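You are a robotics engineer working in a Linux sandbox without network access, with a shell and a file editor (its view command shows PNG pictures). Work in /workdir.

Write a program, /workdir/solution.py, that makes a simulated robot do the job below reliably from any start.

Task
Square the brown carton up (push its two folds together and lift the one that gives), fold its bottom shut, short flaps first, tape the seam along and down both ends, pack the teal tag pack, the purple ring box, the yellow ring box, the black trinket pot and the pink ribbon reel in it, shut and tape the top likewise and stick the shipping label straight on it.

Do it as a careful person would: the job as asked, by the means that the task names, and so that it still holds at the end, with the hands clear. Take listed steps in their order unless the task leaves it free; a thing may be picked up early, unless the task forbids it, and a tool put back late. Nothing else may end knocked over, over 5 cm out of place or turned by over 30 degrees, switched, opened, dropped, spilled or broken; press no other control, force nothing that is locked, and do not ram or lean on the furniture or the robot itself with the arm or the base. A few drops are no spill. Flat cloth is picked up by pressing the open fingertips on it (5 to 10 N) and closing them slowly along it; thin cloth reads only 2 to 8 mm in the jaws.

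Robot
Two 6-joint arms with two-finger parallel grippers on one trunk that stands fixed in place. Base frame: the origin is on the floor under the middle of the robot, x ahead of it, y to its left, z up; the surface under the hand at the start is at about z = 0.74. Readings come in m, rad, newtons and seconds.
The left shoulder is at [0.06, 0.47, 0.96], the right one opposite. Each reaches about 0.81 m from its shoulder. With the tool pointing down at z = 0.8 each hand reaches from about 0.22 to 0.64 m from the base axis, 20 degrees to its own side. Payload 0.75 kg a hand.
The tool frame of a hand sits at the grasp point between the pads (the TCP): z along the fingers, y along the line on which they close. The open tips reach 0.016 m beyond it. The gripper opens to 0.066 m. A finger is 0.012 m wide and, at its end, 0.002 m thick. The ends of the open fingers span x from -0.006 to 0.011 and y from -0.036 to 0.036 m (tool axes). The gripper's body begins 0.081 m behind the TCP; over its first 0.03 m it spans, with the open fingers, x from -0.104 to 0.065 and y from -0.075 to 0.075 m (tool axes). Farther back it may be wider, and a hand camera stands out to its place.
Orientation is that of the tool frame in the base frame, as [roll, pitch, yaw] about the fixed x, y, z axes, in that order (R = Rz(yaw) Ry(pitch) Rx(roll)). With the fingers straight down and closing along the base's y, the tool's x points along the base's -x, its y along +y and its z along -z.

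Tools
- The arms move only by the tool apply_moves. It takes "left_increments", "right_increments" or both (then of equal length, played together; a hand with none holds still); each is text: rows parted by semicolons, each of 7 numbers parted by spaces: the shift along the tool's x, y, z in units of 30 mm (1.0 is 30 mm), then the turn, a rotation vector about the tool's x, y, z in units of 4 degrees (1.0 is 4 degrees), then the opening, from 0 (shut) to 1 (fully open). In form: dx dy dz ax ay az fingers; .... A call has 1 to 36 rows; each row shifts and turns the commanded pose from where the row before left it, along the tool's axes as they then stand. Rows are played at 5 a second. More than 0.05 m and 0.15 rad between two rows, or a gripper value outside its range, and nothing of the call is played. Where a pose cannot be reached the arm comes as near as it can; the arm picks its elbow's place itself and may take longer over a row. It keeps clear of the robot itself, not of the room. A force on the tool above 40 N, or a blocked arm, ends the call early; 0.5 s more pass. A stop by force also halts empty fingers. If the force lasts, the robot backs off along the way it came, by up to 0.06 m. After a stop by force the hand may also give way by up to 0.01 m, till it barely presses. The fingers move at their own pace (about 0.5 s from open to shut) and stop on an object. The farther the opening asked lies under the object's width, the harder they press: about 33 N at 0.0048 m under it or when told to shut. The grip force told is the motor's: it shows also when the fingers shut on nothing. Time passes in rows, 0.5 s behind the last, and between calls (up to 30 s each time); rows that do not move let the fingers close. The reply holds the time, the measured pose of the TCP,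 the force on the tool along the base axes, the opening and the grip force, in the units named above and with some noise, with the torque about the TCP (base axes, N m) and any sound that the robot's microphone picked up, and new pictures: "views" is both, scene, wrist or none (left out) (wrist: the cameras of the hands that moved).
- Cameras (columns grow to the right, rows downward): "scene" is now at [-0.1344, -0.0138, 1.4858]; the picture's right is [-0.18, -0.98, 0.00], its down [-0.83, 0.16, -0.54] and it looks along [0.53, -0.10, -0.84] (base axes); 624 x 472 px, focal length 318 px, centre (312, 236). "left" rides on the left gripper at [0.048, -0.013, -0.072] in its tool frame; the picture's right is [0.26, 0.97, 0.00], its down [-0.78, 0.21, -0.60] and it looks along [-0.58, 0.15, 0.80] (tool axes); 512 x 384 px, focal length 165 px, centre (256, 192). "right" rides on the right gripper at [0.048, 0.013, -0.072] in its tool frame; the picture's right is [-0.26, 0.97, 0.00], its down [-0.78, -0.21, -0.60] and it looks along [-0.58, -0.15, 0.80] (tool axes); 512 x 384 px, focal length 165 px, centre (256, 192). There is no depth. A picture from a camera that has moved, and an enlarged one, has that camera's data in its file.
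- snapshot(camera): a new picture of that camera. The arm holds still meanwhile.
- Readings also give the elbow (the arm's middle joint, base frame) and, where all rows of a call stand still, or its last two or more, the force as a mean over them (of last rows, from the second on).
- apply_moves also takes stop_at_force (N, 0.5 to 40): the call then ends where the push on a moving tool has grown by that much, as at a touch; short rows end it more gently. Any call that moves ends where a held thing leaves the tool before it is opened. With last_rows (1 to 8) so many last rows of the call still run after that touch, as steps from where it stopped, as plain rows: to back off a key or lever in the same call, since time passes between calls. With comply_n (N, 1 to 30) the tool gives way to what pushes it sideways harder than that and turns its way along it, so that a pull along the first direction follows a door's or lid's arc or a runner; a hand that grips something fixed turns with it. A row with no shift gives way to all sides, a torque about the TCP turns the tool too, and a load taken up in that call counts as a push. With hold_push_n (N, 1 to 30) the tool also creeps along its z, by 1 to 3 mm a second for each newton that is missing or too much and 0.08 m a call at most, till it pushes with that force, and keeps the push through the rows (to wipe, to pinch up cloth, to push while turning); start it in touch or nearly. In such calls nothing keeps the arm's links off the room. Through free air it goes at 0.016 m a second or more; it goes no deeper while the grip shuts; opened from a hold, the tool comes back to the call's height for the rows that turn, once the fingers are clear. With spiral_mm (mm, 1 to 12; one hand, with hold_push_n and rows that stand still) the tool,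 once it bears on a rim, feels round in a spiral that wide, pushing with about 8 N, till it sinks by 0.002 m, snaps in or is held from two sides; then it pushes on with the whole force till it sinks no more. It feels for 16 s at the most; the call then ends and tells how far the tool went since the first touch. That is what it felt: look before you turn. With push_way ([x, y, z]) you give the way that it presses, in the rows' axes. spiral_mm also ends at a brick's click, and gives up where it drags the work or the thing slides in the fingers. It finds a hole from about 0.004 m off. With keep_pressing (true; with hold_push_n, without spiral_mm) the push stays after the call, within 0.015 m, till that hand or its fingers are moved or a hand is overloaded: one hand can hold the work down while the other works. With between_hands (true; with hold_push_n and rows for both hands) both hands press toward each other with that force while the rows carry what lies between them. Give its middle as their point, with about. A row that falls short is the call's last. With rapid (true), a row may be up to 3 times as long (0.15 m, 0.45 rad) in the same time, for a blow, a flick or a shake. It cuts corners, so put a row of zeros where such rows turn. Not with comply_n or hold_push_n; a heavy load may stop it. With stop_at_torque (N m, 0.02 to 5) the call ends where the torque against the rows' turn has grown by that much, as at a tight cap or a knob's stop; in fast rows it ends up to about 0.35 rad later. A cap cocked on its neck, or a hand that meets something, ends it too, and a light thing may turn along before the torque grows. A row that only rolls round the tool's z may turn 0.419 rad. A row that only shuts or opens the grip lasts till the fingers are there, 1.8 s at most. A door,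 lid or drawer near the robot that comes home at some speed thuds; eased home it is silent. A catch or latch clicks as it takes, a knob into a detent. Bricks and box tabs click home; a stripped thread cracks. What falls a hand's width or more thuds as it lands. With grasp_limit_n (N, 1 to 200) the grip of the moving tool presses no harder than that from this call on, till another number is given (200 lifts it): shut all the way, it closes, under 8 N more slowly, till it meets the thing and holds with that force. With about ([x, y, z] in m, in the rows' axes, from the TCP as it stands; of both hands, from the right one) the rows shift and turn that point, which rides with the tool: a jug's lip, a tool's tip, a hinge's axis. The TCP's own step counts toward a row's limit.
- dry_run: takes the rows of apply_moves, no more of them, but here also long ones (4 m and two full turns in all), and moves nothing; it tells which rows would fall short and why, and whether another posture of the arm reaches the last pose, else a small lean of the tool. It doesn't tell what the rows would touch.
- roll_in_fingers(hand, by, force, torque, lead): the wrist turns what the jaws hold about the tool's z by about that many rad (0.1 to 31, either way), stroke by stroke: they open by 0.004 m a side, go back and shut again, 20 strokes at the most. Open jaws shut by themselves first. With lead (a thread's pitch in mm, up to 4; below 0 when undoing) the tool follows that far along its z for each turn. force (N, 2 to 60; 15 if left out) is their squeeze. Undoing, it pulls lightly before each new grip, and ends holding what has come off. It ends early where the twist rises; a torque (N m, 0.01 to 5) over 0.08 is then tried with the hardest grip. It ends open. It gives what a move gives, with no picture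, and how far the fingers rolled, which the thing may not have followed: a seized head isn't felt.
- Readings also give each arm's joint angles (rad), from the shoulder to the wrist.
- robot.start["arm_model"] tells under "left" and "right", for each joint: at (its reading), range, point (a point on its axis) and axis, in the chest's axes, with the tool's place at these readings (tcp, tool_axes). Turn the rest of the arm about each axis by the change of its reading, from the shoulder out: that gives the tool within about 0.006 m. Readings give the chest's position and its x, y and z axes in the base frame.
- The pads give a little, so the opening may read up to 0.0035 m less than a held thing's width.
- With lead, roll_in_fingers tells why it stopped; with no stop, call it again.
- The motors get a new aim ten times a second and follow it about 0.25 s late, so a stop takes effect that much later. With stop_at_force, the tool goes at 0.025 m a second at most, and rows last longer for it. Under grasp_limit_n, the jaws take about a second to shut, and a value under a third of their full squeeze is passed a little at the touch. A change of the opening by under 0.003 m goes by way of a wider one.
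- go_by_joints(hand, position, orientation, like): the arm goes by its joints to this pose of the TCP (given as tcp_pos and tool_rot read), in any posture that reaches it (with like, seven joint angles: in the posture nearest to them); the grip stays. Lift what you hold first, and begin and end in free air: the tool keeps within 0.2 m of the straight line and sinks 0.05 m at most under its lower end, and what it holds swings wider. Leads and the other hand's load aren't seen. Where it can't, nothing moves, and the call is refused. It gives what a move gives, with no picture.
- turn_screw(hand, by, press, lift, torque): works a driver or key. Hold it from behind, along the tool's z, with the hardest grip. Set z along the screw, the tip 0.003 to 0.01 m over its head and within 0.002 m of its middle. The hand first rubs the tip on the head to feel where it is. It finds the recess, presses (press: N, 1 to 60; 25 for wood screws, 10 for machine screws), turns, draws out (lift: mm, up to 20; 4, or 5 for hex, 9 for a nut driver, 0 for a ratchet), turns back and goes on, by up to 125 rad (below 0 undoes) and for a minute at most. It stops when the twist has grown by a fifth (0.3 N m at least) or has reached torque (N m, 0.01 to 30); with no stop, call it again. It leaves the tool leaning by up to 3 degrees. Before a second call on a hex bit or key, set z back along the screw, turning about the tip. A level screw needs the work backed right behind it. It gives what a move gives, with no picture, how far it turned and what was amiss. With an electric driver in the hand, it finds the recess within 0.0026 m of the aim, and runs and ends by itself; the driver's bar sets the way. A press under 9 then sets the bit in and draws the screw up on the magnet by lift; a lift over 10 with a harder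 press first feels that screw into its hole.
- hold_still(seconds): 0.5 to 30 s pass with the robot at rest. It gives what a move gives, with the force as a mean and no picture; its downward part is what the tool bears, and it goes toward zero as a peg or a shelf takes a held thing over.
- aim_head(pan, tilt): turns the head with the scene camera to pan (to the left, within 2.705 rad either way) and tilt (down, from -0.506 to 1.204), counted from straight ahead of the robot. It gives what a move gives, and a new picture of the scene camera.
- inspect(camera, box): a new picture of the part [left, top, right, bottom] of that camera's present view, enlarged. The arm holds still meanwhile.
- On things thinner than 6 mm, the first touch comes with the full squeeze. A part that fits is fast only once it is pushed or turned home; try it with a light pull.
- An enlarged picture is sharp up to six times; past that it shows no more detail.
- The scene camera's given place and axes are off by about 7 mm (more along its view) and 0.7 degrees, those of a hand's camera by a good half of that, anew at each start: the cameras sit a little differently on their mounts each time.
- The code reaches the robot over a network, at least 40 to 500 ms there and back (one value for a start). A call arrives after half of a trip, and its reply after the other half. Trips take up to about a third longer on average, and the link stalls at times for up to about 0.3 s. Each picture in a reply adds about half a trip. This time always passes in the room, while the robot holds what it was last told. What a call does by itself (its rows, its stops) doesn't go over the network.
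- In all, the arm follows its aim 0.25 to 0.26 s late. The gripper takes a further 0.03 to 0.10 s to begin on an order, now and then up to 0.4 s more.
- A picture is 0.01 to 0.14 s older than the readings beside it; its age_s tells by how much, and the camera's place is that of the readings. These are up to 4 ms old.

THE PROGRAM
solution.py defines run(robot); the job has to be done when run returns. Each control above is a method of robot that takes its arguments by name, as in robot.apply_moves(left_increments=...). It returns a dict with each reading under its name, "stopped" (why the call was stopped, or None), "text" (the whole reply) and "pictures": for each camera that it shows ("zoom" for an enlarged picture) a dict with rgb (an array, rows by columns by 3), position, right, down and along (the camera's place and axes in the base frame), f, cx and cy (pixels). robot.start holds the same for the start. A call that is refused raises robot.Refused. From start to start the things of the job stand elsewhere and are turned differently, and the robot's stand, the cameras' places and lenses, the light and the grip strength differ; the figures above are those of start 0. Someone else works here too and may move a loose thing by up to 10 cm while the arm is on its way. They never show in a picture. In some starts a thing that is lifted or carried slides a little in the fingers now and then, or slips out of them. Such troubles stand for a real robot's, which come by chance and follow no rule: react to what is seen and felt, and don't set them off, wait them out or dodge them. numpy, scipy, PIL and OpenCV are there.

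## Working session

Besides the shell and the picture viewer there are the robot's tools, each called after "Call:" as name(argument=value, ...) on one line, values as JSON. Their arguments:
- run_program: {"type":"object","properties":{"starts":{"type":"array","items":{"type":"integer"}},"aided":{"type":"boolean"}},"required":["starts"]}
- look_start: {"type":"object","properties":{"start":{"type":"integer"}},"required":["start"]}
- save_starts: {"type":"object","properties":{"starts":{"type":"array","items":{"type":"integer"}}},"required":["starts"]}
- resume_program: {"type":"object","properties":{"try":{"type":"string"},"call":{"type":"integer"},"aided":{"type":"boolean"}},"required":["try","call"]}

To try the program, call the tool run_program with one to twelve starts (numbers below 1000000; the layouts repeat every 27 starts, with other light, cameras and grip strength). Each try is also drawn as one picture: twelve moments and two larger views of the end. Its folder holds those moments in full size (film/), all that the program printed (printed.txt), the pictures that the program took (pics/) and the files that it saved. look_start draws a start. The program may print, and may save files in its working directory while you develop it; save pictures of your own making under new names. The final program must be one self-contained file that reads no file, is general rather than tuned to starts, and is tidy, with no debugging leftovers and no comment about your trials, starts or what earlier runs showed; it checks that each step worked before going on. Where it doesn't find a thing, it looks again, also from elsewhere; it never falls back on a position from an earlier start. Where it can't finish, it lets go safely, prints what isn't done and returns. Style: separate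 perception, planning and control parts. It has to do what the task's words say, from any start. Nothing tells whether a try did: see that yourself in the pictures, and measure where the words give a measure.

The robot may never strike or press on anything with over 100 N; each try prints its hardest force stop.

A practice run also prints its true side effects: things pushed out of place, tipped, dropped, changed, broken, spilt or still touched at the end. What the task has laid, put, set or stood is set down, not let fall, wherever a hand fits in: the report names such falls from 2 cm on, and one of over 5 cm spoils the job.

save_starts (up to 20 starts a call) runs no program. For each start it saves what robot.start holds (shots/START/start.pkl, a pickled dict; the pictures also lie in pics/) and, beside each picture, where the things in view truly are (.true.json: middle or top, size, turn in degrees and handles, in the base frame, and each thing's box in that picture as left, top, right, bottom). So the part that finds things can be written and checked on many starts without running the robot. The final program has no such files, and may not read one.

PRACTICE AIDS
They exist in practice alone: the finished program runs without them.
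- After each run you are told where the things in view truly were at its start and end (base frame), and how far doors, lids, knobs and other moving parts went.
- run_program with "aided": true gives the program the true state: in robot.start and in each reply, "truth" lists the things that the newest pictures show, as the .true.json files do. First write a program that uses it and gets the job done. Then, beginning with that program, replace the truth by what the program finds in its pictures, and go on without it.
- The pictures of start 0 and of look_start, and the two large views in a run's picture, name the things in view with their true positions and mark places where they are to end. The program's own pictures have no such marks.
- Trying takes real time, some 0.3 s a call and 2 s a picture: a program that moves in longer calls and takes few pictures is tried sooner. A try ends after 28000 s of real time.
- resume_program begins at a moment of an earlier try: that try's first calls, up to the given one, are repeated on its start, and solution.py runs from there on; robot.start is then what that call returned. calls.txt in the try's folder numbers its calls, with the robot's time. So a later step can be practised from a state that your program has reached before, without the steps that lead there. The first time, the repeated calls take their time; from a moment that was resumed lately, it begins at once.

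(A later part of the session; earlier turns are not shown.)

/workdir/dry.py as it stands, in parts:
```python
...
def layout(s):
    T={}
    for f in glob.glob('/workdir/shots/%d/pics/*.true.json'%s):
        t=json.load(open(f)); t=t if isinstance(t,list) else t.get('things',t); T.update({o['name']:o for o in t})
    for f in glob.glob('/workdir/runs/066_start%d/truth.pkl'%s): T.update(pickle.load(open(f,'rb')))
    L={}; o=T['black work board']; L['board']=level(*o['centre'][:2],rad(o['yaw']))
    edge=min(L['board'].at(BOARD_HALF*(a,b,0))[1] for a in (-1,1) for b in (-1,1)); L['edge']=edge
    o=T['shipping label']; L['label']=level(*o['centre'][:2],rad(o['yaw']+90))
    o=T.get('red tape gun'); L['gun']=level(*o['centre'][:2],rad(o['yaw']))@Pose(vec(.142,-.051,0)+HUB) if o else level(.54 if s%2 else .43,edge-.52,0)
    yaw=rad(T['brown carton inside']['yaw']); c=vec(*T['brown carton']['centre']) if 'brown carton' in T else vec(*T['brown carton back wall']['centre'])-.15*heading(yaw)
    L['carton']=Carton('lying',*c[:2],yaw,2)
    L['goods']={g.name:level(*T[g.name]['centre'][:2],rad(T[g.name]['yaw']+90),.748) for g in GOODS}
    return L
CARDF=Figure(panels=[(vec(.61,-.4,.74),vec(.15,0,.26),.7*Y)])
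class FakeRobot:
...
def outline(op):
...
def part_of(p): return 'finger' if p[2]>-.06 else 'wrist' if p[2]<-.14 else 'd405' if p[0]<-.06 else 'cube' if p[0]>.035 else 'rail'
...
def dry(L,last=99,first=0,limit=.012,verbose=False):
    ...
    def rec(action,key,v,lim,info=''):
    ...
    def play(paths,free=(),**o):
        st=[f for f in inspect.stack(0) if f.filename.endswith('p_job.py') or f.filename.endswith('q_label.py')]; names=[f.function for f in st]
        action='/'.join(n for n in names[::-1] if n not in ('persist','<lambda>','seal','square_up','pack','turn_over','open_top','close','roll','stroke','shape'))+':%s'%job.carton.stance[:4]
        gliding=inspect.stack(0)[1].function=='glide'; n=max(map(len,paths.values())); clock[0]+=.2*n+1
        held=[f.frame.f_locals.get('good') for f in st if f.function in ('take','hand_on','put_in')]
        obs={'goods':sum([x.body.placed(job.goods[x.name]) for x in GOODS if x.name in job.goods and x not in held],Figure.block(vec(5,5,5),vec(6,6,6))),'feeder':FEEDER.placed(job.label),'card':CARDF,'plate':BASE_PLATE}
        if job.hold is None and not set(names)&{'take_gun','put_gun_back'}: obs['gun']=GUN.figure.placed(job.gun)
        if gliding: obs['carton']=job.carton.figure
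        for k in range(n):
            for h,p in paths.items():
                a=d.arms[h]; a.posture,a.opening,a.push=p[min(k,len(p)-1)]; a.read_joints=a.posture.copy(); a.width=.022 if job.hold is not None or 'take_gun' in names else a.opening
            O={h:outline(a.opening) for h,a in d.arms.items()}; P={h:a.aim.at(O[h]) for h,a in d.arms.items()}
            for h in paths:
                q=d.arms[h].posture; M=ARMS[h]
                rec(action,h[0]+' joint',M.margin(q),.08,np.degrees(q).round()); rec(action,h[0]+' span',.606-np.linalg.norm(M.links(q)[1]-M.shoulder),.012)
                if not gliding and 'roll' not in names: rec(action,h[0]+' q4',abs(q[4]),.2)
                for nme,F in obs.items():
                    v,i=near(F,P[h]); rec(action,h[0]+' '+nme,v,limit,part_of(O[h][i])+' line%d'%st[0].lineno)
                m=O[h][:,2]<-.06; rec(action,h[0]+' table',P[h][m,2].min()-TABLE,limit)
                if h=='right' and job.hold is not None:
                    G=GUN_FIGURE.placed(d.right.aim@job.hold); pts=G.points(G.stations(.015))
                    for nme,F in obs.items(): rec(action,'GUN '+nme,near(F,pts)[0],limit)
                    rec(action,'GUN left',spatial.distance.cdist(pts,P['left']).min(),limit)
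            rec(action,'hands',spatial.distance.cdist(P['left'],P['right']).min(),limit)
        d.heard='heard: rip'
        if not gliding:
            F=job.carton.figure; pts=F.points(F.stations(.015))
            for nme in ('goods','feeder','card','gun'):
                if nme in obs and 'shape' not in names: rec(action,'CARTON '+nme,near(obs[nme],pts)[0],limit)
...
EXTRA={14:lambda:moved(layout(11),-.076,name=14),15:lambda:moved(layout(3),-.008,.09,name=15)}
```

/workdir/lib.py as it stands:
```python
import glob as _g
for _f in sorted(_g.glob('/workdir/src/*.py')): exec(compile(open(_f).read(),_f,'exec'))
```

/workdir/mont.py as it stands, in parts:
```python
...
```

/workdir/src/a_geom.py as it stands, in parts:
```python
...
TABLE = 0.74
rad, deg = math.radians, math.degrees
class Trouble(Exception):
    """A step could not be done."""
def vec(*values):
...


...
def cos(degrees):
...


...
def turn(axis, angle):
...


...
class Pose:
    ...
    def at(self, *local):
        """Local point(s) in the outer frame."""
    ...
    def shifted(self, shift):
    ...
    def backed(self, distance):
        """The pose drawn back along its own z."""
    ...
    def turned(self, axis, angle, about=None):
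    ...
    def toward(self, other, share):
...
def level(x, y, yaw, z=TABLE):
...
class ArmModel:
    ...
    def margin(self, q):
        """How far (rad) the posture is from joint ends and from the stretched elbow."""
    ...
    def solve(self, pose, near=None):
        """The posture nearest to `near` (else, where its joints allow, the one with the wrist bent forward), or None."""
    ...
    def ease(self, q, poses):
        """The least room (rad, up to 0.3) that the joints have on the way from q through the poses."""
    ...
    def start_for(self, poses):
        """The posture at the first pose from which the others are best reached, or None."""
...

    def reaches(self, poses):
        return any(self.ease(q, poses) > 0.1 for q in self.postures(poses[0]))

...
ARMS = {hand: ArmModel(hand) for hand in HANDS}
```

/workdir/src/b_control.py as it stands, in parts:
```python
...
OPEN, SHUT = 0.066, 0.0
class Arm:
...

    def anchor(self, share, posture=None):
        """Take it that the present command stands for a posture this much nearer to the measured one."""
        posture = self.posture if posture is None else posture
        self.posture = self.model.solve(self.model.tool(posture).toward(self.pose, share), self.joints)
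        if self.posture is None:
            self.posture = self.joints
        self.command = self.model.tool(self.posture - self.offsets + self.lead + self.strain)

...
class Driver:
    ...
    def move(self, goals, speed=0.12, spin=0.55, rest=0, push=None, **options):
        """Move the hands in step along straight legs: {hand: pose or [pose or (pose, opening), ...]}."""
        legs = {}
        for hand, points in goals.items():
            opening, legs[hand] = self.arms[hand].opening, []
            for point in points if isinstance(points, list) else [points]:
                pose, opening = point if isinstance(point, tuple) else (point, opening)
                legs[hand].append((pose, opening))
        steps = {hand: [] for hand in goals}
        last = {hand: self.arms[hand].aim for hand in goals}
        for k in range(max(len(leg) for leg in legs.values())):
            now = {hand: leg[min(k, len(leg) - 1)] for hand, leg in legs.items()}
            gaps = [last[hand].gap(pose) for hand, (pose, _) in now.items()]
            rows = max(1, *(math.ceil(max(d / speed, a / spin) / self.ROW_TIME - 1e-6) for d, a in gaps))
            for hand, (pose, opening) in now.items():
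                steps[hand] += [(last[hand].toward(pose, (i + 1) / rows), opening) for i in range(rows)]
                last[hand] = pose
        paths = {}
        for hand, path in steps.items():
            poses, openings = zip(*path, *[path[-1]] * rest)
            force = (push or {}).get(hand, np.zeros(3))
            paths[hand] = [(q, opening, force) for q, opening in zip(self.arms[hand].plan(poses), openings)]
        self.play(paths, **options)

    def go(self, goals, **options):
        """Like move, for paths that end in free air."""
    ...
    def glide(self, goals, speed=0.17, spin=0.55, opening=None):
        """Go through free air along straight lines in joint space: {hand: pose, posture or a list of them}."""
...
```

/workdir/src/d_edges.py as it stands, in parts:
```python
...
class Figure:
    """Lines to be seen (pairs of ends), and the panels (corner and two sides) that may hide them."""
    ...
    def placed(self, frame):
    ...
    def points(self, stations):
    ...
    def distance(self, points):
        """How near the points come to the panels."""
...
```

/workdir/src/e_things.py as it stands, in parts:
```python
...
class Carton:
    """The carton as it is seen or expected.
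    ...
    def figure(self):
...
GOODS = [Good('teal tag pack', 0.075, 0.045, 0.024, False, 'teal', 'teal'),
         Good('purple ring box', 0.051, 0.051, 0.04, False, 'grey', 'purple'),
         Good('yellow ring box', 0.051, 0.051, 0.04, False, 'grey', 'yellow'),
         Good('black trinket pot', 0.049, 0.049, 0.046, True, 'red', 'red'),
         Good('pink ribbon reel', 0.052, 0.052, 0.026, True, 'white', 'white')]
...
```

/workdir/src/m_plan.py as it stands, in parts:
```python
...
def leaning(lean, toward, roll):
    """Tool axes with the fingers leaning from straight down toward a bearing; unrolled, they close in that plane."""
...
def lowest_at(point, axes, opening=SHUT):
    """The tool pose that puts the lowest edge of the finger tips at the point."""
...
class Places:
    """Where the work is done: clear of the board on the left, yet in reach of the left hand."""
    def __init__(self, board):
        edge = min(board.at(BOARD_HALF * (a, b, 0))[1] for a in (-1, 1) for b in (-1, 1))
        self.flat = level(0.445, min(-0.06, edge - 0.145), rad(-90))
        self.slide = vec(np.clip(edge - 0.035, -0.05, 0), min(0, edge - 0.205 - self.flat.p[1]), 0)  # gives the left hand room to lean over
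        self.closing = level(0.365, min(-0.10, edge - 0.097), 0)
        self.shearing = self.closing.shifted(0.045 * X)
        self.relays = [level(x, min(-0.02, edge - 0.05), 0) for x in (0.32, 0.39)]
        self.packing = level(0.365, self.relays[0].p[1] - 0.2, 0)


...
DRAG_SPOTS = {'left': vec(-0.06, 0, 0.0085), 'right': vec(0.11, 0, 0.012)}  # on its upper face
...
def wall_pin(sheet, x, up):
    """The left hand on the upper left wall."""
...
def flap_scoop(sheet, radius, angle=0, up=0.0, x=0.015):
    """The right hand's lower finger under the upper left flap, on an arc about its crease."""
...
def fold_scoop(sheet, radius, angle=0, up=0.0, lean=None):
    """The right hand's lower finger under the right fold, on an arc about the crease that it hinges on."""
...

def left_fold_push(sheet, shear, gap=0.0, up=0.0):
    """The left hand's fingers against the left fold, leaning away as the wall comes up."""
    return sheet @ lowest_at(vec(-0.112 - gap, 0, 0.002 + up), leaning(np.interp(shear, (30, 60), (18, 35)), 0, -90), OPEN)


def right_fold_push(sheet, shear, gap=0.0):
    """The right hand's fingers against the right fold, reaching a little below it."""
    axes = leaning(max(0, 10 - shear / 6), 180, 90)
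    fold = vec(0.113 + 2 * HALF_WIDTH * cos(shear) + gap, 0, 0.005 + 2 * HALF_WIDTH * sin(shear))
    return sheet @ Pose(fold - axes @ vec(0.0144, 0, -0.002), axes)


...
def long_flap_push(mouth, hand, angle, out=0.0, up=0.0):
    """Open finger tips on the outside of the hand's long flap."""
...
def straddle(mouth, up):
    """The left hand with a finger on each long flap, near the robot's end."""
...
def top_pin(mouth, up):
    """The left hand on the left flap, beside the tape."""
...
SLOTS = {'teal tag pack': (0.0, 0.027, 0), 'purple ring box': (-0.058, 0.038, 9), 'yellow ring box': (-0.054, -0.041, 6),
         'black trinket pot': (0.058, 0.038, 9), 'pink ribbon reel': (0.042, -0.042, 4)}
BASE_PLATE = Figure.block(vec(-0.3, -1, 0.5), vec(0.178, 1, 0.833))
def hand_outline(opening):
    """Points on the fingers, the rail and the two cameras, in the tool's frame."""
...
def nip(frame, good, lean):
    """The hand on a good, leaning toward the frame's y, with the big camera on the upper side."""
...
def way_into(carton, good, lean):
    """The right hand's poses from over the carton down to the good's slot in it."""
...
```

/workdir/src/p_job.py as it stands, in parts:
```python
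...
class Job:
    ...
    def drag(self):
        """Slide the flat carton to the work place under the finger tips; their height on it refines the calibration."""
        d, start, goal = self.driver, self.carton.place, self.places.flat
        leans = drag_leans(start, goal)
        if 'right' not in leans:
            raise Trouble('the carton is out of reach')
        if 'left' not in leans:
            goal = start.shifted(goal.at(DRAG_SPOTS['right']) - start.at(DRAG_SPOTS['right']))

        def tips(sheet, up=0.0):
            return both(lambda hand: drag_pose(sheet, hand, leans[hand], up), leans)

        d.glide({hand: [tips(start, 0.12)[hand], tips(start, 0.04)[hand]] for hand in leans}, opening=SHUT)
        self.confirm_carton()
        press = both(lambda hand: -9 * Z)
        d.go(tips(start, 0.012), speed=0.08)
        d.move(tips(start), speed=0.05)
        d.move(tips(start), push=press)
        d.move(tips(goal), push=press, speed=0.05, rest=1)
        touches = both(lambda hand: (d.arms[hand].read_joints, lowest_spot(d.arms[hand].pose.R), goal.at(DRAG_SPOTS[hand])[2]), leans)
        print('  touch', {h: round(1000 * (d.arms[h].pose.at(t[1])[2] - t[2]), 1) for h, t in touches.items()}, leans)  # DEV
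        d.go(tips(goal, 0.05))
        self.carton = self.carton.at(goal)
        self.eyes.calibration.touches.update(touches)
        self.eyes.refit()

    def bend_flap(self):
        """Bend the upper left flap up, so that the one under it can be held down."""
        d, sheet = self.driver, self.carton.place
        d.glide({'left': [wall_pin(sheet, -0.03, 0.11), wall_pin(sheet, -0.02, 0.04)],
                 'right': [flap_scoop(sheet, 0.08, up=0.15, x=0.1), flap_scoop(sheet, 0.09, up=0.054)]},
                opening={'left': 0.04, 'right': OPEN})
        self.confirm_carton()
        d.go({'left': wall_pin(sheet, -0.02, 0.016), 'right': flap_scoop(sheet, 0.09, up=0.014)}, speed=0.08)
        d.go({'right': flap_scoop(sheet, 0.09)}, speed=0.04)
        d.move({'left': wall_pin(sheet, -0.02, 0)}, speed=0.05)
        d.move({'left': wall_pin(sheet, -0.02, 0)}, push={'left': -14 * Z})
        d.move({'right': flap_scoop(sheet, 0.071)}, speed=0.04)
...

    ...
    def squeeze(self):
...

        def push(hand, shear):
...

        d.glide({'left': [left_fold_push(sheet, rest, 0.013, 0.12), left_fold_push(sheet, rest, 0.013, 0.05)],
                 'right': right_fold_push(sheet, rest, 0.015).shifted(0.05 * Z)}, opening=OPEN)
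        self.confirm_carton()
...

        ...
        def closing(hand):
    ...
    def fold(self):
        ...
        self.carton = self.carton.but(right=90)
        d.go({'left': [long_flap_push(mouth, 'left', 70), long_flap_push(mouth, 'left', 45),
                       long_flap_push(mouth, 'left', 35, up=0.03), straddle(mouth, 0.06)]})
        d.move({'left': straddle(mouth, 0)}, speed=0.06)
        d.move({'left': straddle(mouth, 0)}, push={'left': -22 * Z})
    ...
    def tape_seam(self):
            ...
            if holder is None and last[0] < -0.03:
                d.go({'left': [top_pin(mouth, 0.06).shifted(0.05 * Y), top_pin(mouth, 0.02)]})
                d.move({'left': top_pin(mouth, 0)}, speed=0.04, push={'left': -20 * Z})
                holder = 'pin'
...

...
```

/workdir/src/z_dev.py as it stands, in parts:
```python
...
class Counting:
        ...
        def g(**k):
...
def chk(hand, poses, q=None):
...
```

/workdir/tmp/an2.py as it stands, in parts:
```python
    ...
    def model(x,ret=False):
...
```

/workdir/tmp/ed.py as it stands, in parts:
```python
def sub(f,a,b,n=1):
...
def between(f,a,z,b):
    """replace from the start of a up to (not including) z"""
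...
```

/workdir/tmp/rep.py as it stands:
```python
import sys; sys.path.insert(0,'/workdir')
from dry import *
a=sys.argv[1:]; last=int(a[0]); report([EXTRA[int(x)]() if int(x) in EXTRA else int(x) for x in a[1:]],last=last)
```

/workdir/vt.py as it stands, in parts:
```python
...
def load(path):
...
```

```bash
cd /workdir; python3 - <<'E'
import sys; sys.path.insert(0,'tmp')
from ed import *
sub('B','''            for point in points if isinstance(points, list) else [points]:
                goal = arm.model.solve(point) if isinstance(point, Pose) else point
                if goal is None or arm.model.margin(goal) < min(0, arm.model.margin(arm.posture)):
                    raise Trouble('the %s hand cannot reach %s' % (hand, point))
''','''            points = points if isinstance(points, list) else [points]
            for goal in arm.model.chain(points) if isinstance(points[0], Pose) else points:
                if goal is None or arm.model.margin(goal) < min(0, arm.model.margin(arm.posture)):
                    raise Trouble('the %s hand cannot reach %s' % (hand, points[-1]))
''')
sub('A','''    def reaches(self, poses):
''','''    def chain(self, poses):
        """Postures for the poses, with the wrist bent the same way in all."""
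        postures = [self.start_for(poses)]
        for pose in poses[1:]:
            postures.append(self.solve(pose, postures[-1]))
        return postures

    def reaches(self, poses):
''')
sub('P',"flap_scoop(sheet, 0.08, up=0.15, x=0.1)","flap_scoop(sheet, 0.09, up=0.1, x=0.05)")
sub('P',"goal = start.shifted(goal.at(DRAG_SPOTS['right']) - start.at(DRAG_SPOTS['right']))","goal = start.shifted(goal.at(DRAG_SPOTS['left']) - start.at(DRAG_SPOTS['left']))")
between('M','def left_fold_push','def right_fold_push','''def left_fold_push(sheet, shear, gap=0.0, up=0.0):
    """The left hand's shut fingers against the left fold, leaning away as the wall comes up."""
    share = np.interp(shear, (30, 60), (0, 1))
    return sheet @ lowest_at(vec(-0.112 - gap, 0, 0.002 + up), turn(X, rad(12 - 10 * share)) @ leaning(14 + 21 * share, 0, -90))


''')
sub('P',"""right_fold_push(sheet, rest, 0.015).shifted(0.05 * Z)}, opening=OPEN)""","""right_fold_push(sheet, rest, 0.015).shifted(0.05 * Z)}, opening={'left': SHUT, 'right': OPEN})""")
sub('dry.py',"level(.54 if s%2 else .43,edge-.52,0)","level(*{3:(.501,-.495),5:(.52,-.423),7:(.578,-.412),8:(.501,-.419),9:(.551,-.433),13:(.527,-.517)}[s],0)")
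E
cat > tmp/both.sh <<'E'
#!/bin/bash
cd /workdir
python3 tmp/rep.py $1 0 1 2 3 4 5 6 14 > tmp/o1.txt 2>&1 &
python3 tmp/rep.py $1 7 8 9 10 11 12 13 15 > tmp/o2.txt 2>&1; wait
uniq tmp/o1.txt; uniq tmp/o2.txt
E
chmod +x tmp/both.sh; tmp/both.sh 2
```

```text
0 edge 0.012 t 188
1 edge 0.058 t 176
2 edge 0.024 t 204
3 edge -0.005 t 204
4 edge 0.108 t 175
5 edge 0.112 t 176
6 edge 0.062 t 176
14 edge -0.013 t 189
bend_flap:lyin r plate 0.009 rail line208 starts [0, 2, 3, 4, 5, 6, 14, 1]
shear/splay:upen l q4 0.175  starts [14, 3, 0, 1, 2, 4, 5, 6]
drag:lyin CARTON card 0.000  starts [2, 3, 6, 4, 5, 1]
bend_flap:lyin hands 0.001  starts [1, 6, 5, 4]
drag:lyin CARTON gun 0.011  starts [3]
bend_flap:lyin l joint 0.011 [-55.  66.  48. -23.  19.  29.] starts [14, 3]
squeeze:lyin r gun 0.000 finger line241 starts [3]
drag:lyin l q4 0.192  starts [14]
drag:lyin l goods 0.000 cube line186 starts [14]
squeeze:lyin l goods 0.008 cube line243 starts [14]
squeeze:lyin l joint 0.053 [-54.  64.  43.   2.  54.  37.] starts [14]
stand_up:upen CARTON feeder 0.010  starts [14]
pinch:upen CARTON feeder 0.010  starts [14]
7 edge 0.112 t 175
8 edge 0.109 t 177
9 edge 0.112 t 176
10 edge 0.036 t 189
11 edge 0.063 t 176
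12 edge 0.012 t 188
13 edge 0.012 t 186
15 edge -0.013 t 204
bend_flap:lyin hands 0.001  starts [11, 8, 9, 7]
bend_flap:lyin r plate 0.009 rail line208 starts [12, 7, 8, 9, 11, 10, 15, 13]
shear/splay:upen l q4 0.175  starts [15, 7, 8, 9, 10, 11, 12, 13]
squeeze:lyin r gun 0.000 finger line241 starts [15, 8]
squeeze:lyin l goods 0.005 cube line243 starts [11]
drag:lyin l q4 0.198  starts [12]
drag:lyin l goods 0.006 cube line186 starts [15, 12]
drag:lyin CARTON gun 0.000  starts [13, 15]
drag:lyin CARTON card 0.000  starts [15]
bend_flap:lyin l joint 0.013 [-55.  66.  49. -24.  19.  29.] starts [15]
squeeze:lyin l joint 0.056 [-54.  64.  44.   2.  54.  37.] starts [15]
```

```bash
cd /workdir; cat > tmp/g1.py <<'E'
import sys; sys.path.insert(0,'/workdir')
from dry import *
L=layout(8); pl=Places(L['board']); sheet=pl.flat
for P in (fold_scoop(sheet,.19,up=.09,lean=10),right_fold_push(sheet,16,.015).shifted(.05*Z),right_fold_push(sheet,84)):
    print([np.degrees(q).round() for q in ARMS['right'].postures(P)],np.degrees(ARMS['right'].solve(P)).round())
for args in ((-.01,.015,42,18),(-.02,.008,48,25),(-.02,.015,48,18),(-.03,.008,48,25),(-.03,.015,48,25),(-.025,.02,48,18),(-.03,.02,50,15)):
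    x,y,l,t=args
    Lp=sheet@lowest_at(vec(x,y,.009),leaning(l,t,-90),.04); A=Lp.at(outline(.04)); out=[]
    for r,a,up in ((.09,0,.054),(.09,0,0),(.07,0,0),(.07,20,0),(.07,40,0),(.06,45,0),(.06,60,0)):
        B=flap_scoop(sheet,r,a,up).at(outline(OPEN)); D=spatial.distance.cdist(A,B); i,j=np.unravel_index(D.argmin(),D.shape)
        out.append('%.3f %s/%s'%(D.min(),part_of(outline(.04)[i]),part_of(outline(OPEN)[j])))
    s2=Places(EXTRA[14]()['board']).flat; q=ARMS['left'].solve(s2@lowest_at(vec(x,y,.009),leaning(l,t,-90),.04))
    print(args,out,q is not None and round(ARMS['left'].margin(q),3))
E
python3 tmp/g1.py; grep -n "pin" exp/e22.py | head -20
```

```text
[array([ 17.,  14., 115.,  13.,  49.,   9.]), array([  17.,   14.,  115., -167.,  -49., -171.])] [ 17.  14. 115.  13.  49.   9.]
[array([ 14.,  21., 108.,   9.,  50.,  98.]), array([  14.,   21.,  108., -171.,  -50.,  -82.])] [ 14.  21. 108.   9.  50.  98.]
[array([ 35.,  27.,  84.,   0.,  69., 125.]), array([  35.,   27.,   84., -180.,  -69.,  -55.])] [ 35.  27.  84.   0.  69. 125.]
(-0.01, 0.015, 42, 18) ['0.031 rail/finger', '0.041 rail/finger', '0.025 rail/finger', '0.018 rail/finger', '0.022 rail/finger', '0.019 finger/finger', '0.024 finger/finger'] -0.239
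(-0.02, 0.008, 48, 25) ['0.033 rail/finger', '0.035 rail/finger', '0.023 rail/finger', '0.025 rail/finger', '0.030 finger/finger', '0.027 finger/finger', '0.036 finger/finger'] 0.011
(-0.02, 0.015, 48, 18) ['0.045 rail/finger', '0.048 rail/finger', '0.036 rail/finger', '0.036 rail/finger', '0.038 finger/finger', '0.034 finger/finger', '0.038 finger/finger'] -0.037
(-0.03, 0.008, 48, 25) ['0.042 rail/finger', '0.042 rail/finger', '0.032 rail/finger', '0.035 rail/finger', '0.038 finger/finger', '0.036 finger/finger', '0.043 finger/finger'] 0.049
(-0.03, 0.015, 48, 25) ['0.044 rail/finger', '0.047 rail/finger', '0.035 rail/finger', '0.035 rail/finger', '0.040 rail/finger', '0.037 finger/finger', '0.041 finger/finger'] 0.03
(-0.025, 0.02, 48, 18) ['0.052 rail/finger', '0.055 rail/finger', '0.043 rail/finger', '0.041 rail/finger', '0.044 finger/finger', '0.039 finger/finger', '0.042 finger/finger'] -0.031
(-0.03, 0.02, 50, 15) ['0.063 rail/finger', '0.064 rail/finger', '0.054 rail/finger', '0.054 rail/finger', '0.053 finger/finger', '0.049 finger/finger', '0.051 finger/finger'] -0.014
24:    d.move({'left':L(-0.01,0.015,0.009)},speed=0.05); d.move({'left':L(-0.01,0.015,0.009)},push={'left':-14*Z}); show(d,'pin',['left'])
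```

```bash
cd /workdir; python3 - <<'E'
import sys; sys.path.insert(0,'tmp')
from ed import *
sub('P','''        d.glide({'left': [wall_pin(sheet, -0.03, 0.11), wall_pin(sheet, -0.02, 0.04)],
                 'right': [flap_scoop(sheet, 0.09, up=0.1, x=0.05), flap_scoop(sheet, 0.09, up=0.054)]},
                opening={'left': 0.04, 'right': OPEN})
''','''        d.glide({'left': wall_pin(sheet, -0.09, 0.13), 'right': flap_scoop(sheet, 0.09, up=0.1, x=0.05)}, opening={'left': 0.04, 'right': OPEN})
        d.go({'left': wall_pin(sheet, -0.025, 0.04), 'right': flap_scoop(sheet, 0.09, up=0.054)})
''')
sub('P',"wall_pin(sheet, -0.02,","wall_pin(sheet, -0.025,",n=0)
sub('P',"'right': right_fold_push(sheet, rest, 0.015).shifted(0.05 * Z)}, opening={'left': SHUT, 'right': OPEN})","'right': [right_fold_push(sheet, rest, 0.015).shifted(up * Z) for up in (0.09, 0.05)]}, opening={'left': SHUT, 'right': OPEN})")
sub('dry.py',"rec(action,'hands',spatial.distance.cdist(P['left'],P['right']).min(),limit)","rec(action,'hands',spatial.distance.cdist(P['left'],P['right']).min(),limit,'line%d'%st[0].lineno)")
E
sed -n 238,250p src/p_job.py; python3 tmp/rep.py 2 8 3 | uniq &  python3 tmp/rep.py 11 7 0 | uniq > tmp/o1.txt; wait; cat tmp/o1.txt
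```

```text
                 'right': [right_fold_push(sheet, rest, 0.015).shifted(up * Z) for up in (0.09, 0.05)]}, opening={'left': SHUT, 'right': OPEN})
        self.confirm_carton()
        d.go({'left': left_fold_push(sheet, rest, 0.01, 0.001), 'right': right_fold_push(sheet, rest, 0.012)}, speed=0.05)
        for force, shears in ((3, [rest]), (5, [rest + 5, 30, 45]), (2, [60, 75, 84] + [84] * 8 + [75, 60, 45]), (0, [30])):
            d.move(both(lambda hand: [push(hand, shear) for shear in shears]),
                   speed=0.06, push=both(lambda hand: SIDE[hand] * force * sheet.R[:, 0]))
        aside = right_fold_push(sheet, 30, 0.02)
        d.go({'left': [left_fold_push(sheet, 30, 0.01, 0.008), left_fold_push(sheet, 30, 0.015, 0.15)], 'right': [aside, aside.shifted(0.08 * Z)]})
        self.carton = self.carton.but(shear=31)

    def stand_up(self):
        """Take the lying carton by its upper long flap and stand it on its top flaps. The hand keeps its hold."""
        d, carton = self.driver, self.carton
8 edge 0.109 t 179
3 edge -0.005 t 206
bend_flap:lyin r plate 0.009 rail line207 starts [8, 3]
squeeze:lyin r gun 0.000 finger line240 starts [3, 8]
shear/splay:upen l q4 0.181  starts [3, 8]
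drag:lyin CARTON card 0.000  starts [3]
drag:lyin CARTON gun 0.011  starts [3]
bend_flap:lyin l joint 0.061 [-54.  64.  54. -29.  17.  36.] starts [3]
NOT DONE pack the teal tag pack
7 edge 0.112 t 759
0 edge 0.012 t 1082
bend_flap:lyin r plate 0.009 rail line207 starts [0, 7]
shear/splay:upen l q4 0.182  starts [7, 0]
crease_short_flaps:upen l carton 0.011 finger line372 starts [7, 0]
crease_short_flaps:upen hands 0.004 line375 starts [7, 0]
fold:upen r carton 0.008 finger line409 starts [7, 0]
fold:upen l q4 0.190  starts [7, 0]
take_gun:upen r q4 0.082  starts [7, 0]
take_gun:upen GUN card 0.001  starts [7]
put_gun_back:upen GUN card 0.001  starts [7]
put_gun_back:upen r q4 0.082  starts [7, 0]
flip:on e l q4 0.198  starts [7, 0]
hand_on/take:upri l goods 0.008 finger line651 starts [0, 7]
crease_short_flaps:upri l carton 0.000 finger line372 starts [0]
crease_short_flaps:upri r carton 0.011 finger line372 starts [0]
crease_short_flaps:upri hands 0.004 line375 starts [0]
fold:upri l q4 0.045  starts [0]
take_gun:upri r q4 0.196  starts [0]
tape/tape_seam:upri l q4 0.035  starts [0]
tape:upri GUN plate 0.007  starts [0]
put_gun_back:upri GUN plate 0.002  starts [0]
put_gun_back:upri r q4 0.196  starts [0]
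```

```bash
cd /workdir; python3 - <<'E'
import sys; sys.path.insert(0,'tmp')
from ed import *
sub('M',"lowest_at(vec(-0.112 - gap, 0, 0.002 + up), turn","lowest_at(vec(-0.112 - gap, -0.015, 0.002 + up), turn")
sub('M',"cos(shear) + gap, 0, 0.005","cos(shear) + gap, -0.015, 0.005")
sub('P',"for up in (0.09, 0.05)]}, opening={'left': SHUT, 'right': OPEN})","for up in (0.09, 0.05)]}, opening={'left': SHUT, 'right': 0.044})")
E
cat > tmp/g1.py <<'E'
import sys; sys.path.insert(0,'/workdir')
from dry import *
import json,glob
for s in (7,0,10,3):
  for f in glob.glob('/workdir/shots/%d/pics/*scene*.true.json'%s):
    t=json.load(open(f)); t=t if isinstance(t,list) else t.get('things',t)
    print(s,[(o['name'],o.get('centre'),o.get('size'),o.get('yaw')) for o in t if 'carton' not in o['name'] and not any(g.name==o['name'] for g in GOODS)])
for x in (.365,.385,.40):
 for y in (-.10,):
  for st in ('upended','upright'):
    c=Carton(st,x,y,0); M=c.mouth; print(x,st)
    for n,P in (('lf',[long_flap_push(M,'left',a) for a in (-40,0,40,55,70,90)]),('straddle',[straddle(M,u) for u in (.06,0)]),('pin',[top_pin(M,u) for u in (.06,0)])):
        print('  ',n,[(int(q[0][4]),q[1]) if q else None for q in chk('left',P)])
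E
python3 tmp/g1.py; python3 mont.py tmp/m.jpg 2 1.0 shots/7/pics/*scene.png shots/10/pics/*scene.png
```

```text
7 [('shipping label', [0.66, 0.194, 0.815], [0.076, 0.114, 0.0], -89.0), ('black work board', [0.454, 0.212, 0.744], [0.2, 0.25, 0.008], -90.0)]
0 [('shipping label', [0.627, 0.111, 0.815], [0.076, 0.114, 0.0], -84.0), ('black work board', [0.404, 0.112, 0.744], [0.2, 0.25, 0.008], -90.0)]
10 [('shipping label', [0.57, 0.075, 0.815], [0.076, 0.114, 0.0], -117.0), ('black work board', [0.332, 0.168, 0.744], [0.2, 0.25, 0.008], 176.0)]
3 [('shipping label', [0.584, 0.111, 0.815], [0.076, 0.114, 0.0], -96.0), ('black work board', [0.342, 0.122, 0.744], [0.2, 0.25, 0.008], -179.0), ('label feeder', [0.61, 0.108, 0.777], [0.12, 0.118, 0.075], -96.0), ('yellow t-shirt', [0.586, 0.299, 0.773], None, None)]
0.365 upended
   lf [(47, np.float64(0.69)), (43, np.float64(0.76)), (40, np.float64(0.67)), (40, np.float64(0.63)), (35, np.float64(0.61)), (35, np.float64(0.56))]
   straddle [(40, np.float64(0.69)), (33, np.float64(0.62))]
   pin [(43, np.float64(0.61)), (40, np.float64(0.53))]
0.365 upright
   lf [(50, np.float64(0.45)), (46, np.float64(0.55)), (43, np.float64(0.52)), (42, np.float64(0.48)), (35, np.float64(0.47)), (31, np.float64(0.44))]
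   straddle [(31, np.float64(0.61)), (26, np.float64(0.51))]
   pin [(39, np.float64(0.51)), (38, np.float64(0.4))]
0.385 upended
   lf [(48, np.float64(0.74)), (45, np.float64(0.72)), (42, np.float64(0.63)), (41, np.float64(0.59)), (37, np.float64(0.57)), (37, np.float64(0.52))]
   straddle [(40, np.float64(0.67)), (32, np.float64(0.61))]
   pin [(46, np.float64(0.56)), (42, np.float64(0.48))]
0.385 upright
   lf [(50, np.float64(0.5)), (46, np.float64(0.58)), (43, np.float64(0.49)), (43, np.float64(0.45)), (37, np.float64(0.44)), (33, np.float64(0.4))]
   straddle [(31, np.float64(0.59)), (25, np.float64(0.49))]
   pin [(42, np.float64(0.46)), (40, np.float64(0.36))]
0.4 upended
   lf [(49, np.float64(0.72)), (46, np.float64(0.69)), (43, np.float64(0.6)), (42, np.float64(0.56)), (39, np.float64(0.54)), (39, np.float64(0.49))]
   straddle [(40, np.float64(0.65)), (32, np.float64(0.59))]
   pin [(48, np.float64(0.51)), (44, np.float64(0.44))]
0.4 upright
   lf [(51, np.float64(0.54)), (47, np.float64(0.55)), (44, np.float64(0.46)), (43, np.float64(0.42)), (38, np.float64(0.41)), (35, np.float64(0.37))]
   straddle [(30, np.float64(0.58)), (24, np.float64(0.48))]
   pin [(43, np.float64(0.43)), (41, np.float64(0.32))]
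```

View /workdir/tmp/m.jpg

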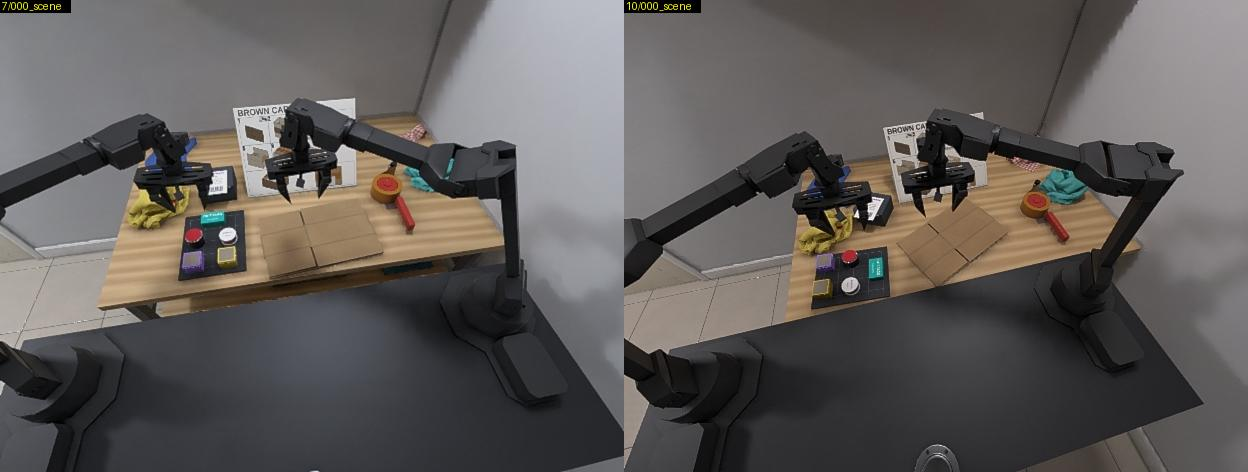

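```bash
cd /workdir; cat > tmp/g1.py <<'E'
import sys; sys.path.insert(0,'/workdir')
from dry import *
def path(Ps,n=4): return [a.toward(b,s) for a,b in zip(Ps,Ps[1:]) for s in np.linspace(0,1,n,endpoint=False)]+[Ps[-1]]
for st,x in (('upended',.365),('upright',.385)):
    c=Carton(st,x,-.1,0); M=c.mouth; print(x,st)
    Ps=[long_flap_push(M,'left',35,up=.03),straddle(M,.06),straddle(M,0),straddle(M,.05),straddle(M,.07).shifted(vec(-.03,.12,0)),top_pin(M,.06).shifted(.05*Y),top_pin(M,0)]
    for q in chk('left',path(Ps,3)): print('   ',q[0])
E
python3 tmp/g1.py
```

```text
0.365 upended
    [-47.  25.  94. -93.  40. 111.]
    [-57.  21.  96. -80.  18.  87.]
    [ -67.   21.   90. -165.  -16.  160.]
    [ -75.   27.   76. -147.  -40.  132.]
    [ -75.   29.   78. -145.  -38.  129.]
    [ -75.   30.   80. -142.  -35.  126.]
    [ -75.   31.   82. -139.  -33.  122.]
    [ -75.   30.   80. -142.  -35.  125.]
    [ -75.   29.   79. -144.  -37.  128.]
    [ -75.   28.   77. -146.  -39.  130.]
    [ -75.   20.   89. -143.  -36.  127.]
    [ -75.   12.   99. -141.  -34.  124.]
    [ -74.    4.  108. -140.  -33.  123.]
    [ -61.    7.  109. -179.  -15.  177.]
    [ -49.   14.  102. -239.  -25.  251.]
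    [ -40.   26.   86. -246.  -45.  271.]
    [ -41.   29.   85. -248.  -43.  272.]
    [ -43.   33.   82. -250.  -42.  273.]
    [ -44.   37.   80. -251.  -40.  274.]
0.385 upright
    [ -45.   35.   93. -101.   43.  124.]
    [ -54.   29.   97. -107.   20.  117.]
    [ -64.   29.   93. -157.   -6.  153.]
    [ -73.   33.   81. -140.  -31.  124.]
    [ -73.   35.   82. -137.  -29.  120.]
    [ -73.   37.   83. -133.  -27.  116.]
    [ -73.   39.   83. -129.  -25.  111.]
    [ -73.   37.   83. -132.  -26.  115.]
    [ -73.   36.   82. -136.  -28.  119.]
    [ -73.   34.   81. -139.  -30.  122.]
    [ -72.   26.   93. -133.  -26.  116.]
    [ -72.   19.  104. -128.  -24.  111.]
    [ -71.   12.  113. -123.  -22.  106.]
    [-59.  15. 112. -28.   4.  28.]
    [-47.  23. 103. -81.  23.  97.]
    [-38.  35.  86. -74.  44. 103.]
    [-40.  39.  83. -76.  42. 104.]
    [-41.  43.  80. -77.  41. 105.]
    [-43.  47.  76. -78.  40. 105.]
```

```bash
cd /workdir; python3 - <<'E'
import sys; sys.path.insert(0,'tmp')
from ed import *
sub('B','''    def anchor(self''','''    def nearest(self, pose):
        """The posture for the pose that the joints have the shortest way to, or None."""
        return min((q for q in self.model.postures(pose) if self.model.margin(q) > 0),
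                   key=lambda q: np.abs(q - self.posture).sum(), default=None)

    def anchor(self''')
sub('P','''        d.go({'left': [long_flap_push(mouth, 'left', 70), long_flap_push(mouth, 'left', 45),
                       long_flap_push(mouth, 'left', 35, up=0.03), straddle(mouth, 0.06)]})
''','''        d.go({'left': [long_flap_push(mouth, 'left', 70), long_flap_push(mouth, 'left', 45), long_flap_push(mouth, 'left', 35, up=0.035)]})
        d.glide({'left': d.left.nearest(straddle(mouth, 0.07))})
''')
sub('P','''                d.go({'left': [top_pin(mouth, 0.06).shifted(0.05 * Y), top_pin(mouth, 0.02)]})
''','''                d.glide({'left': d.left.nearest(top_pin(mouth, 0.07).shifted(0.05 * Y))})
                d.go({'left': top_pin(mouth, 0.02)})
''')
sub('M',"self.closing = level(0.365,","self.closing = level(0.385,")
sub('M',"self.closing.shifted(0.045 * X)","self.closing.shifted(0.025 * X)")
sub('dry.py',"'card':CARDF,","'card':Figure(panels=[(vec(.62,L['gun'].p[1]+.09,.74),vec(.15,0,.26),.42*Y)]),")
E
cat > tmp/g1.py <<'E'
import sys; sys.path.insert(0,'/workdir')
from dry import *
L=layout(7); pl=Places(L['board'])
carton=Carton('upright',0,0,0,90,-58,-28,-58,-32).at(pl.packing)
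for good in GOODS:
  lean=math.copysign(15,SLOTS[good.name][1]); way=way_into(carton,good,lean); print(good.name,ARMS['right'].reaches(way))
  for relay in pl.relays:
    for angle in good.turns[::max(1,len(good.turns)//4)]:
        grip=nip(relay.turned(Z,rad(angle)),good,lean); poses=[grip.backed(.09),grip.backed(.04),grip]
        pts=np.concatenate([p.at(hand_outline(OPEN)) for p in poses])
        print('   ',relay.p,angle,[round(ARMS['right'].ease(q,poses),2) for q in ARMS['right'].postures(poses[0])],round(carton.figure.distance(pts),3),round(BASE_PLATE.distance(pts),3),round(sum([x.body.placed(L['goods'][x.name]) for x in GOODS],BASE_PLATE).distance(pts),3),round(pts[:,2].min()-TABLE+.005,3))
E
python3 tmp/g1.py
```

```text
teal tag pack True
    [ 0.32 -0.02  0.74] 0 [0.3, np.float64(-0.04)] 0.001 0.066 0.066 0.011
    [ 0.32 -0.02  0.74] 180 [np.float64(0.09), np.float64(-0.13)] 0.007 0.066 0.066 0.011
    [ 0.39 -0.02  0.74] 0 [0.3, np.float64(-0.03)] 0.001 0.136 0.118 0.011
    [ 0.39 -0.02  0.74] 180 [] 0.007 0.136 0.08 0.011
purple ring box True
    [ 0.32 -0.02  0.74] 0 [0.3, np.float64(-0.05)] 0.002 0.067 0.067 0.027
    [ 0.32 -0.02  0.74] 90 [np.float64(0.25), np.float64(-0.03)] 0.001 0.086 0.086 0.027
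    [ 0.32 -0.02  0.74] 180 [np.float64(0.04), np.float64(-0.12)] 0.02 0.067 0.067 0.027
    [ 0.32 -0.02  0.74] 270 [0.3, np.float64(0.04)] 0.001 0.058 0.058 0.027
    [ 0.39 -0.02  0.74] 0 [0.3, np.float64(-0.04)] 0.002 0.137 0.131 0.027
    [ 0.39 -0.02  0.74] 90 [] 0.001 0.141 0.105 0.027
    [ 0.39 -0.02  0.74] 180 [] 0.02 0.137 0.087 0.027
    [ 0.39 -0.02  0.74] 270 [0.3, np.float64(0.01)] 0.001 0.126 0.099 0.027
yellow ring box True
    [ 0.32 -0.02  0.74] 0 [np.float64(0.04), np.float64(-0.12)] 0.02 0.067 0.067 0.027
    [ 0.32 -0.02  0.74] 90 [0.3, np.float64(0.04)] 0.001 0.058 0.058 0.027
    [ 0.32 -0.02  0.74] 180 [0.3, np.float64(-0.05)] 0.002 0.067 0.067 0.027
    [ 0.32 -0.02  0.74] 270 [np.float64(0.25), np.float64(-0.03)] 0.001 0.086 0.086 0.027
    [ 0.39 -0.02  0.74] 0 [] 0.02 0.137 0.087 0.027
    [ 0.39 -0.02  0.74] 90 [0.3, np.float64(0.01)] 0.001 0.126 0.099 0.027
    [ 0.39 -0.02  0.74] 180 [0.3, np.float64(-0.04)] 0.002 0.137 0.131 0.027
    [ 0.39 -0.02  0.74] 270 [] 0.001 0.141 0.105 0.027
black trinket pot True
    [ 0.32 -0.02  0.74] 0 [0.3, np.float64(-0.05)] 0.0 0.069 0.069 0.033
    [ 0.32 -0.02  0.74] 90 [np.float64(0.26), np.float64(-0.03)] 0.001 0.091 0.091 0.033
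    [ 0.32 -0.02  0.74] 180 [np.float64(0.02), np.float64(-0.12)] 0.025 0.069 0.069 0.033
    [ 0.32 -0.02  0.74] 270 [0.3, np.float64(0.03)] 0.001 0.06 0.06 0.033
    [ 0.39 -0.02  0.74] 0 [0.3, np.float64(-0.04)] 0.0 0.137 0.137 0.033
    [ 0.39 -0.02  0.74] 90 [] 0.001 0.144 0.108 0.033
    [ 0.39 -0.02  0.74] 180 [] 0.025 0.137 0.091 0.033
    [ 0.39 -0.02  0.74] 270 [0.3, np.float64(0.01)] 0.001 0.127 0.103 0.033
pink ribbon reel True
    [ 0.32 -0.02  0.74] 0 [np.float64(0.08), np.float64(-0.13)] 0.008 0.066 0.066 0.013
    [ 0.32 -0.02  0.74] 90 [0.3, np.float64(0.04)] 0.001 0.055 0.055 0.013
    [ 0.32 -0.02  0.74] 180 [0.3, np.float64(-0.04)] 0.001 0.066 0.066 0.013
    [ 0.32 -0.02  0.74] 270 [np.float64(0.22), np.float64(-0.03)] 0.001 0.076 0.076 0.013
    [ 0.39 -0.02  0.74] 0 [] 0.008 0.136 0.081 0.013
    [ 0.39 -0.02  0.74] 90 [0.3, np.float64(0.02)] 0.001 0.122 0.092 0.013
    [ 0.39 -0.02  0.74] 180 [0.3, np.float64(-0.03)] 0.001 0.136 0.12 0.013
    [ 0.39 -0.02  0.74] 270 [] 0.001 0.134 0.097 0.013
```

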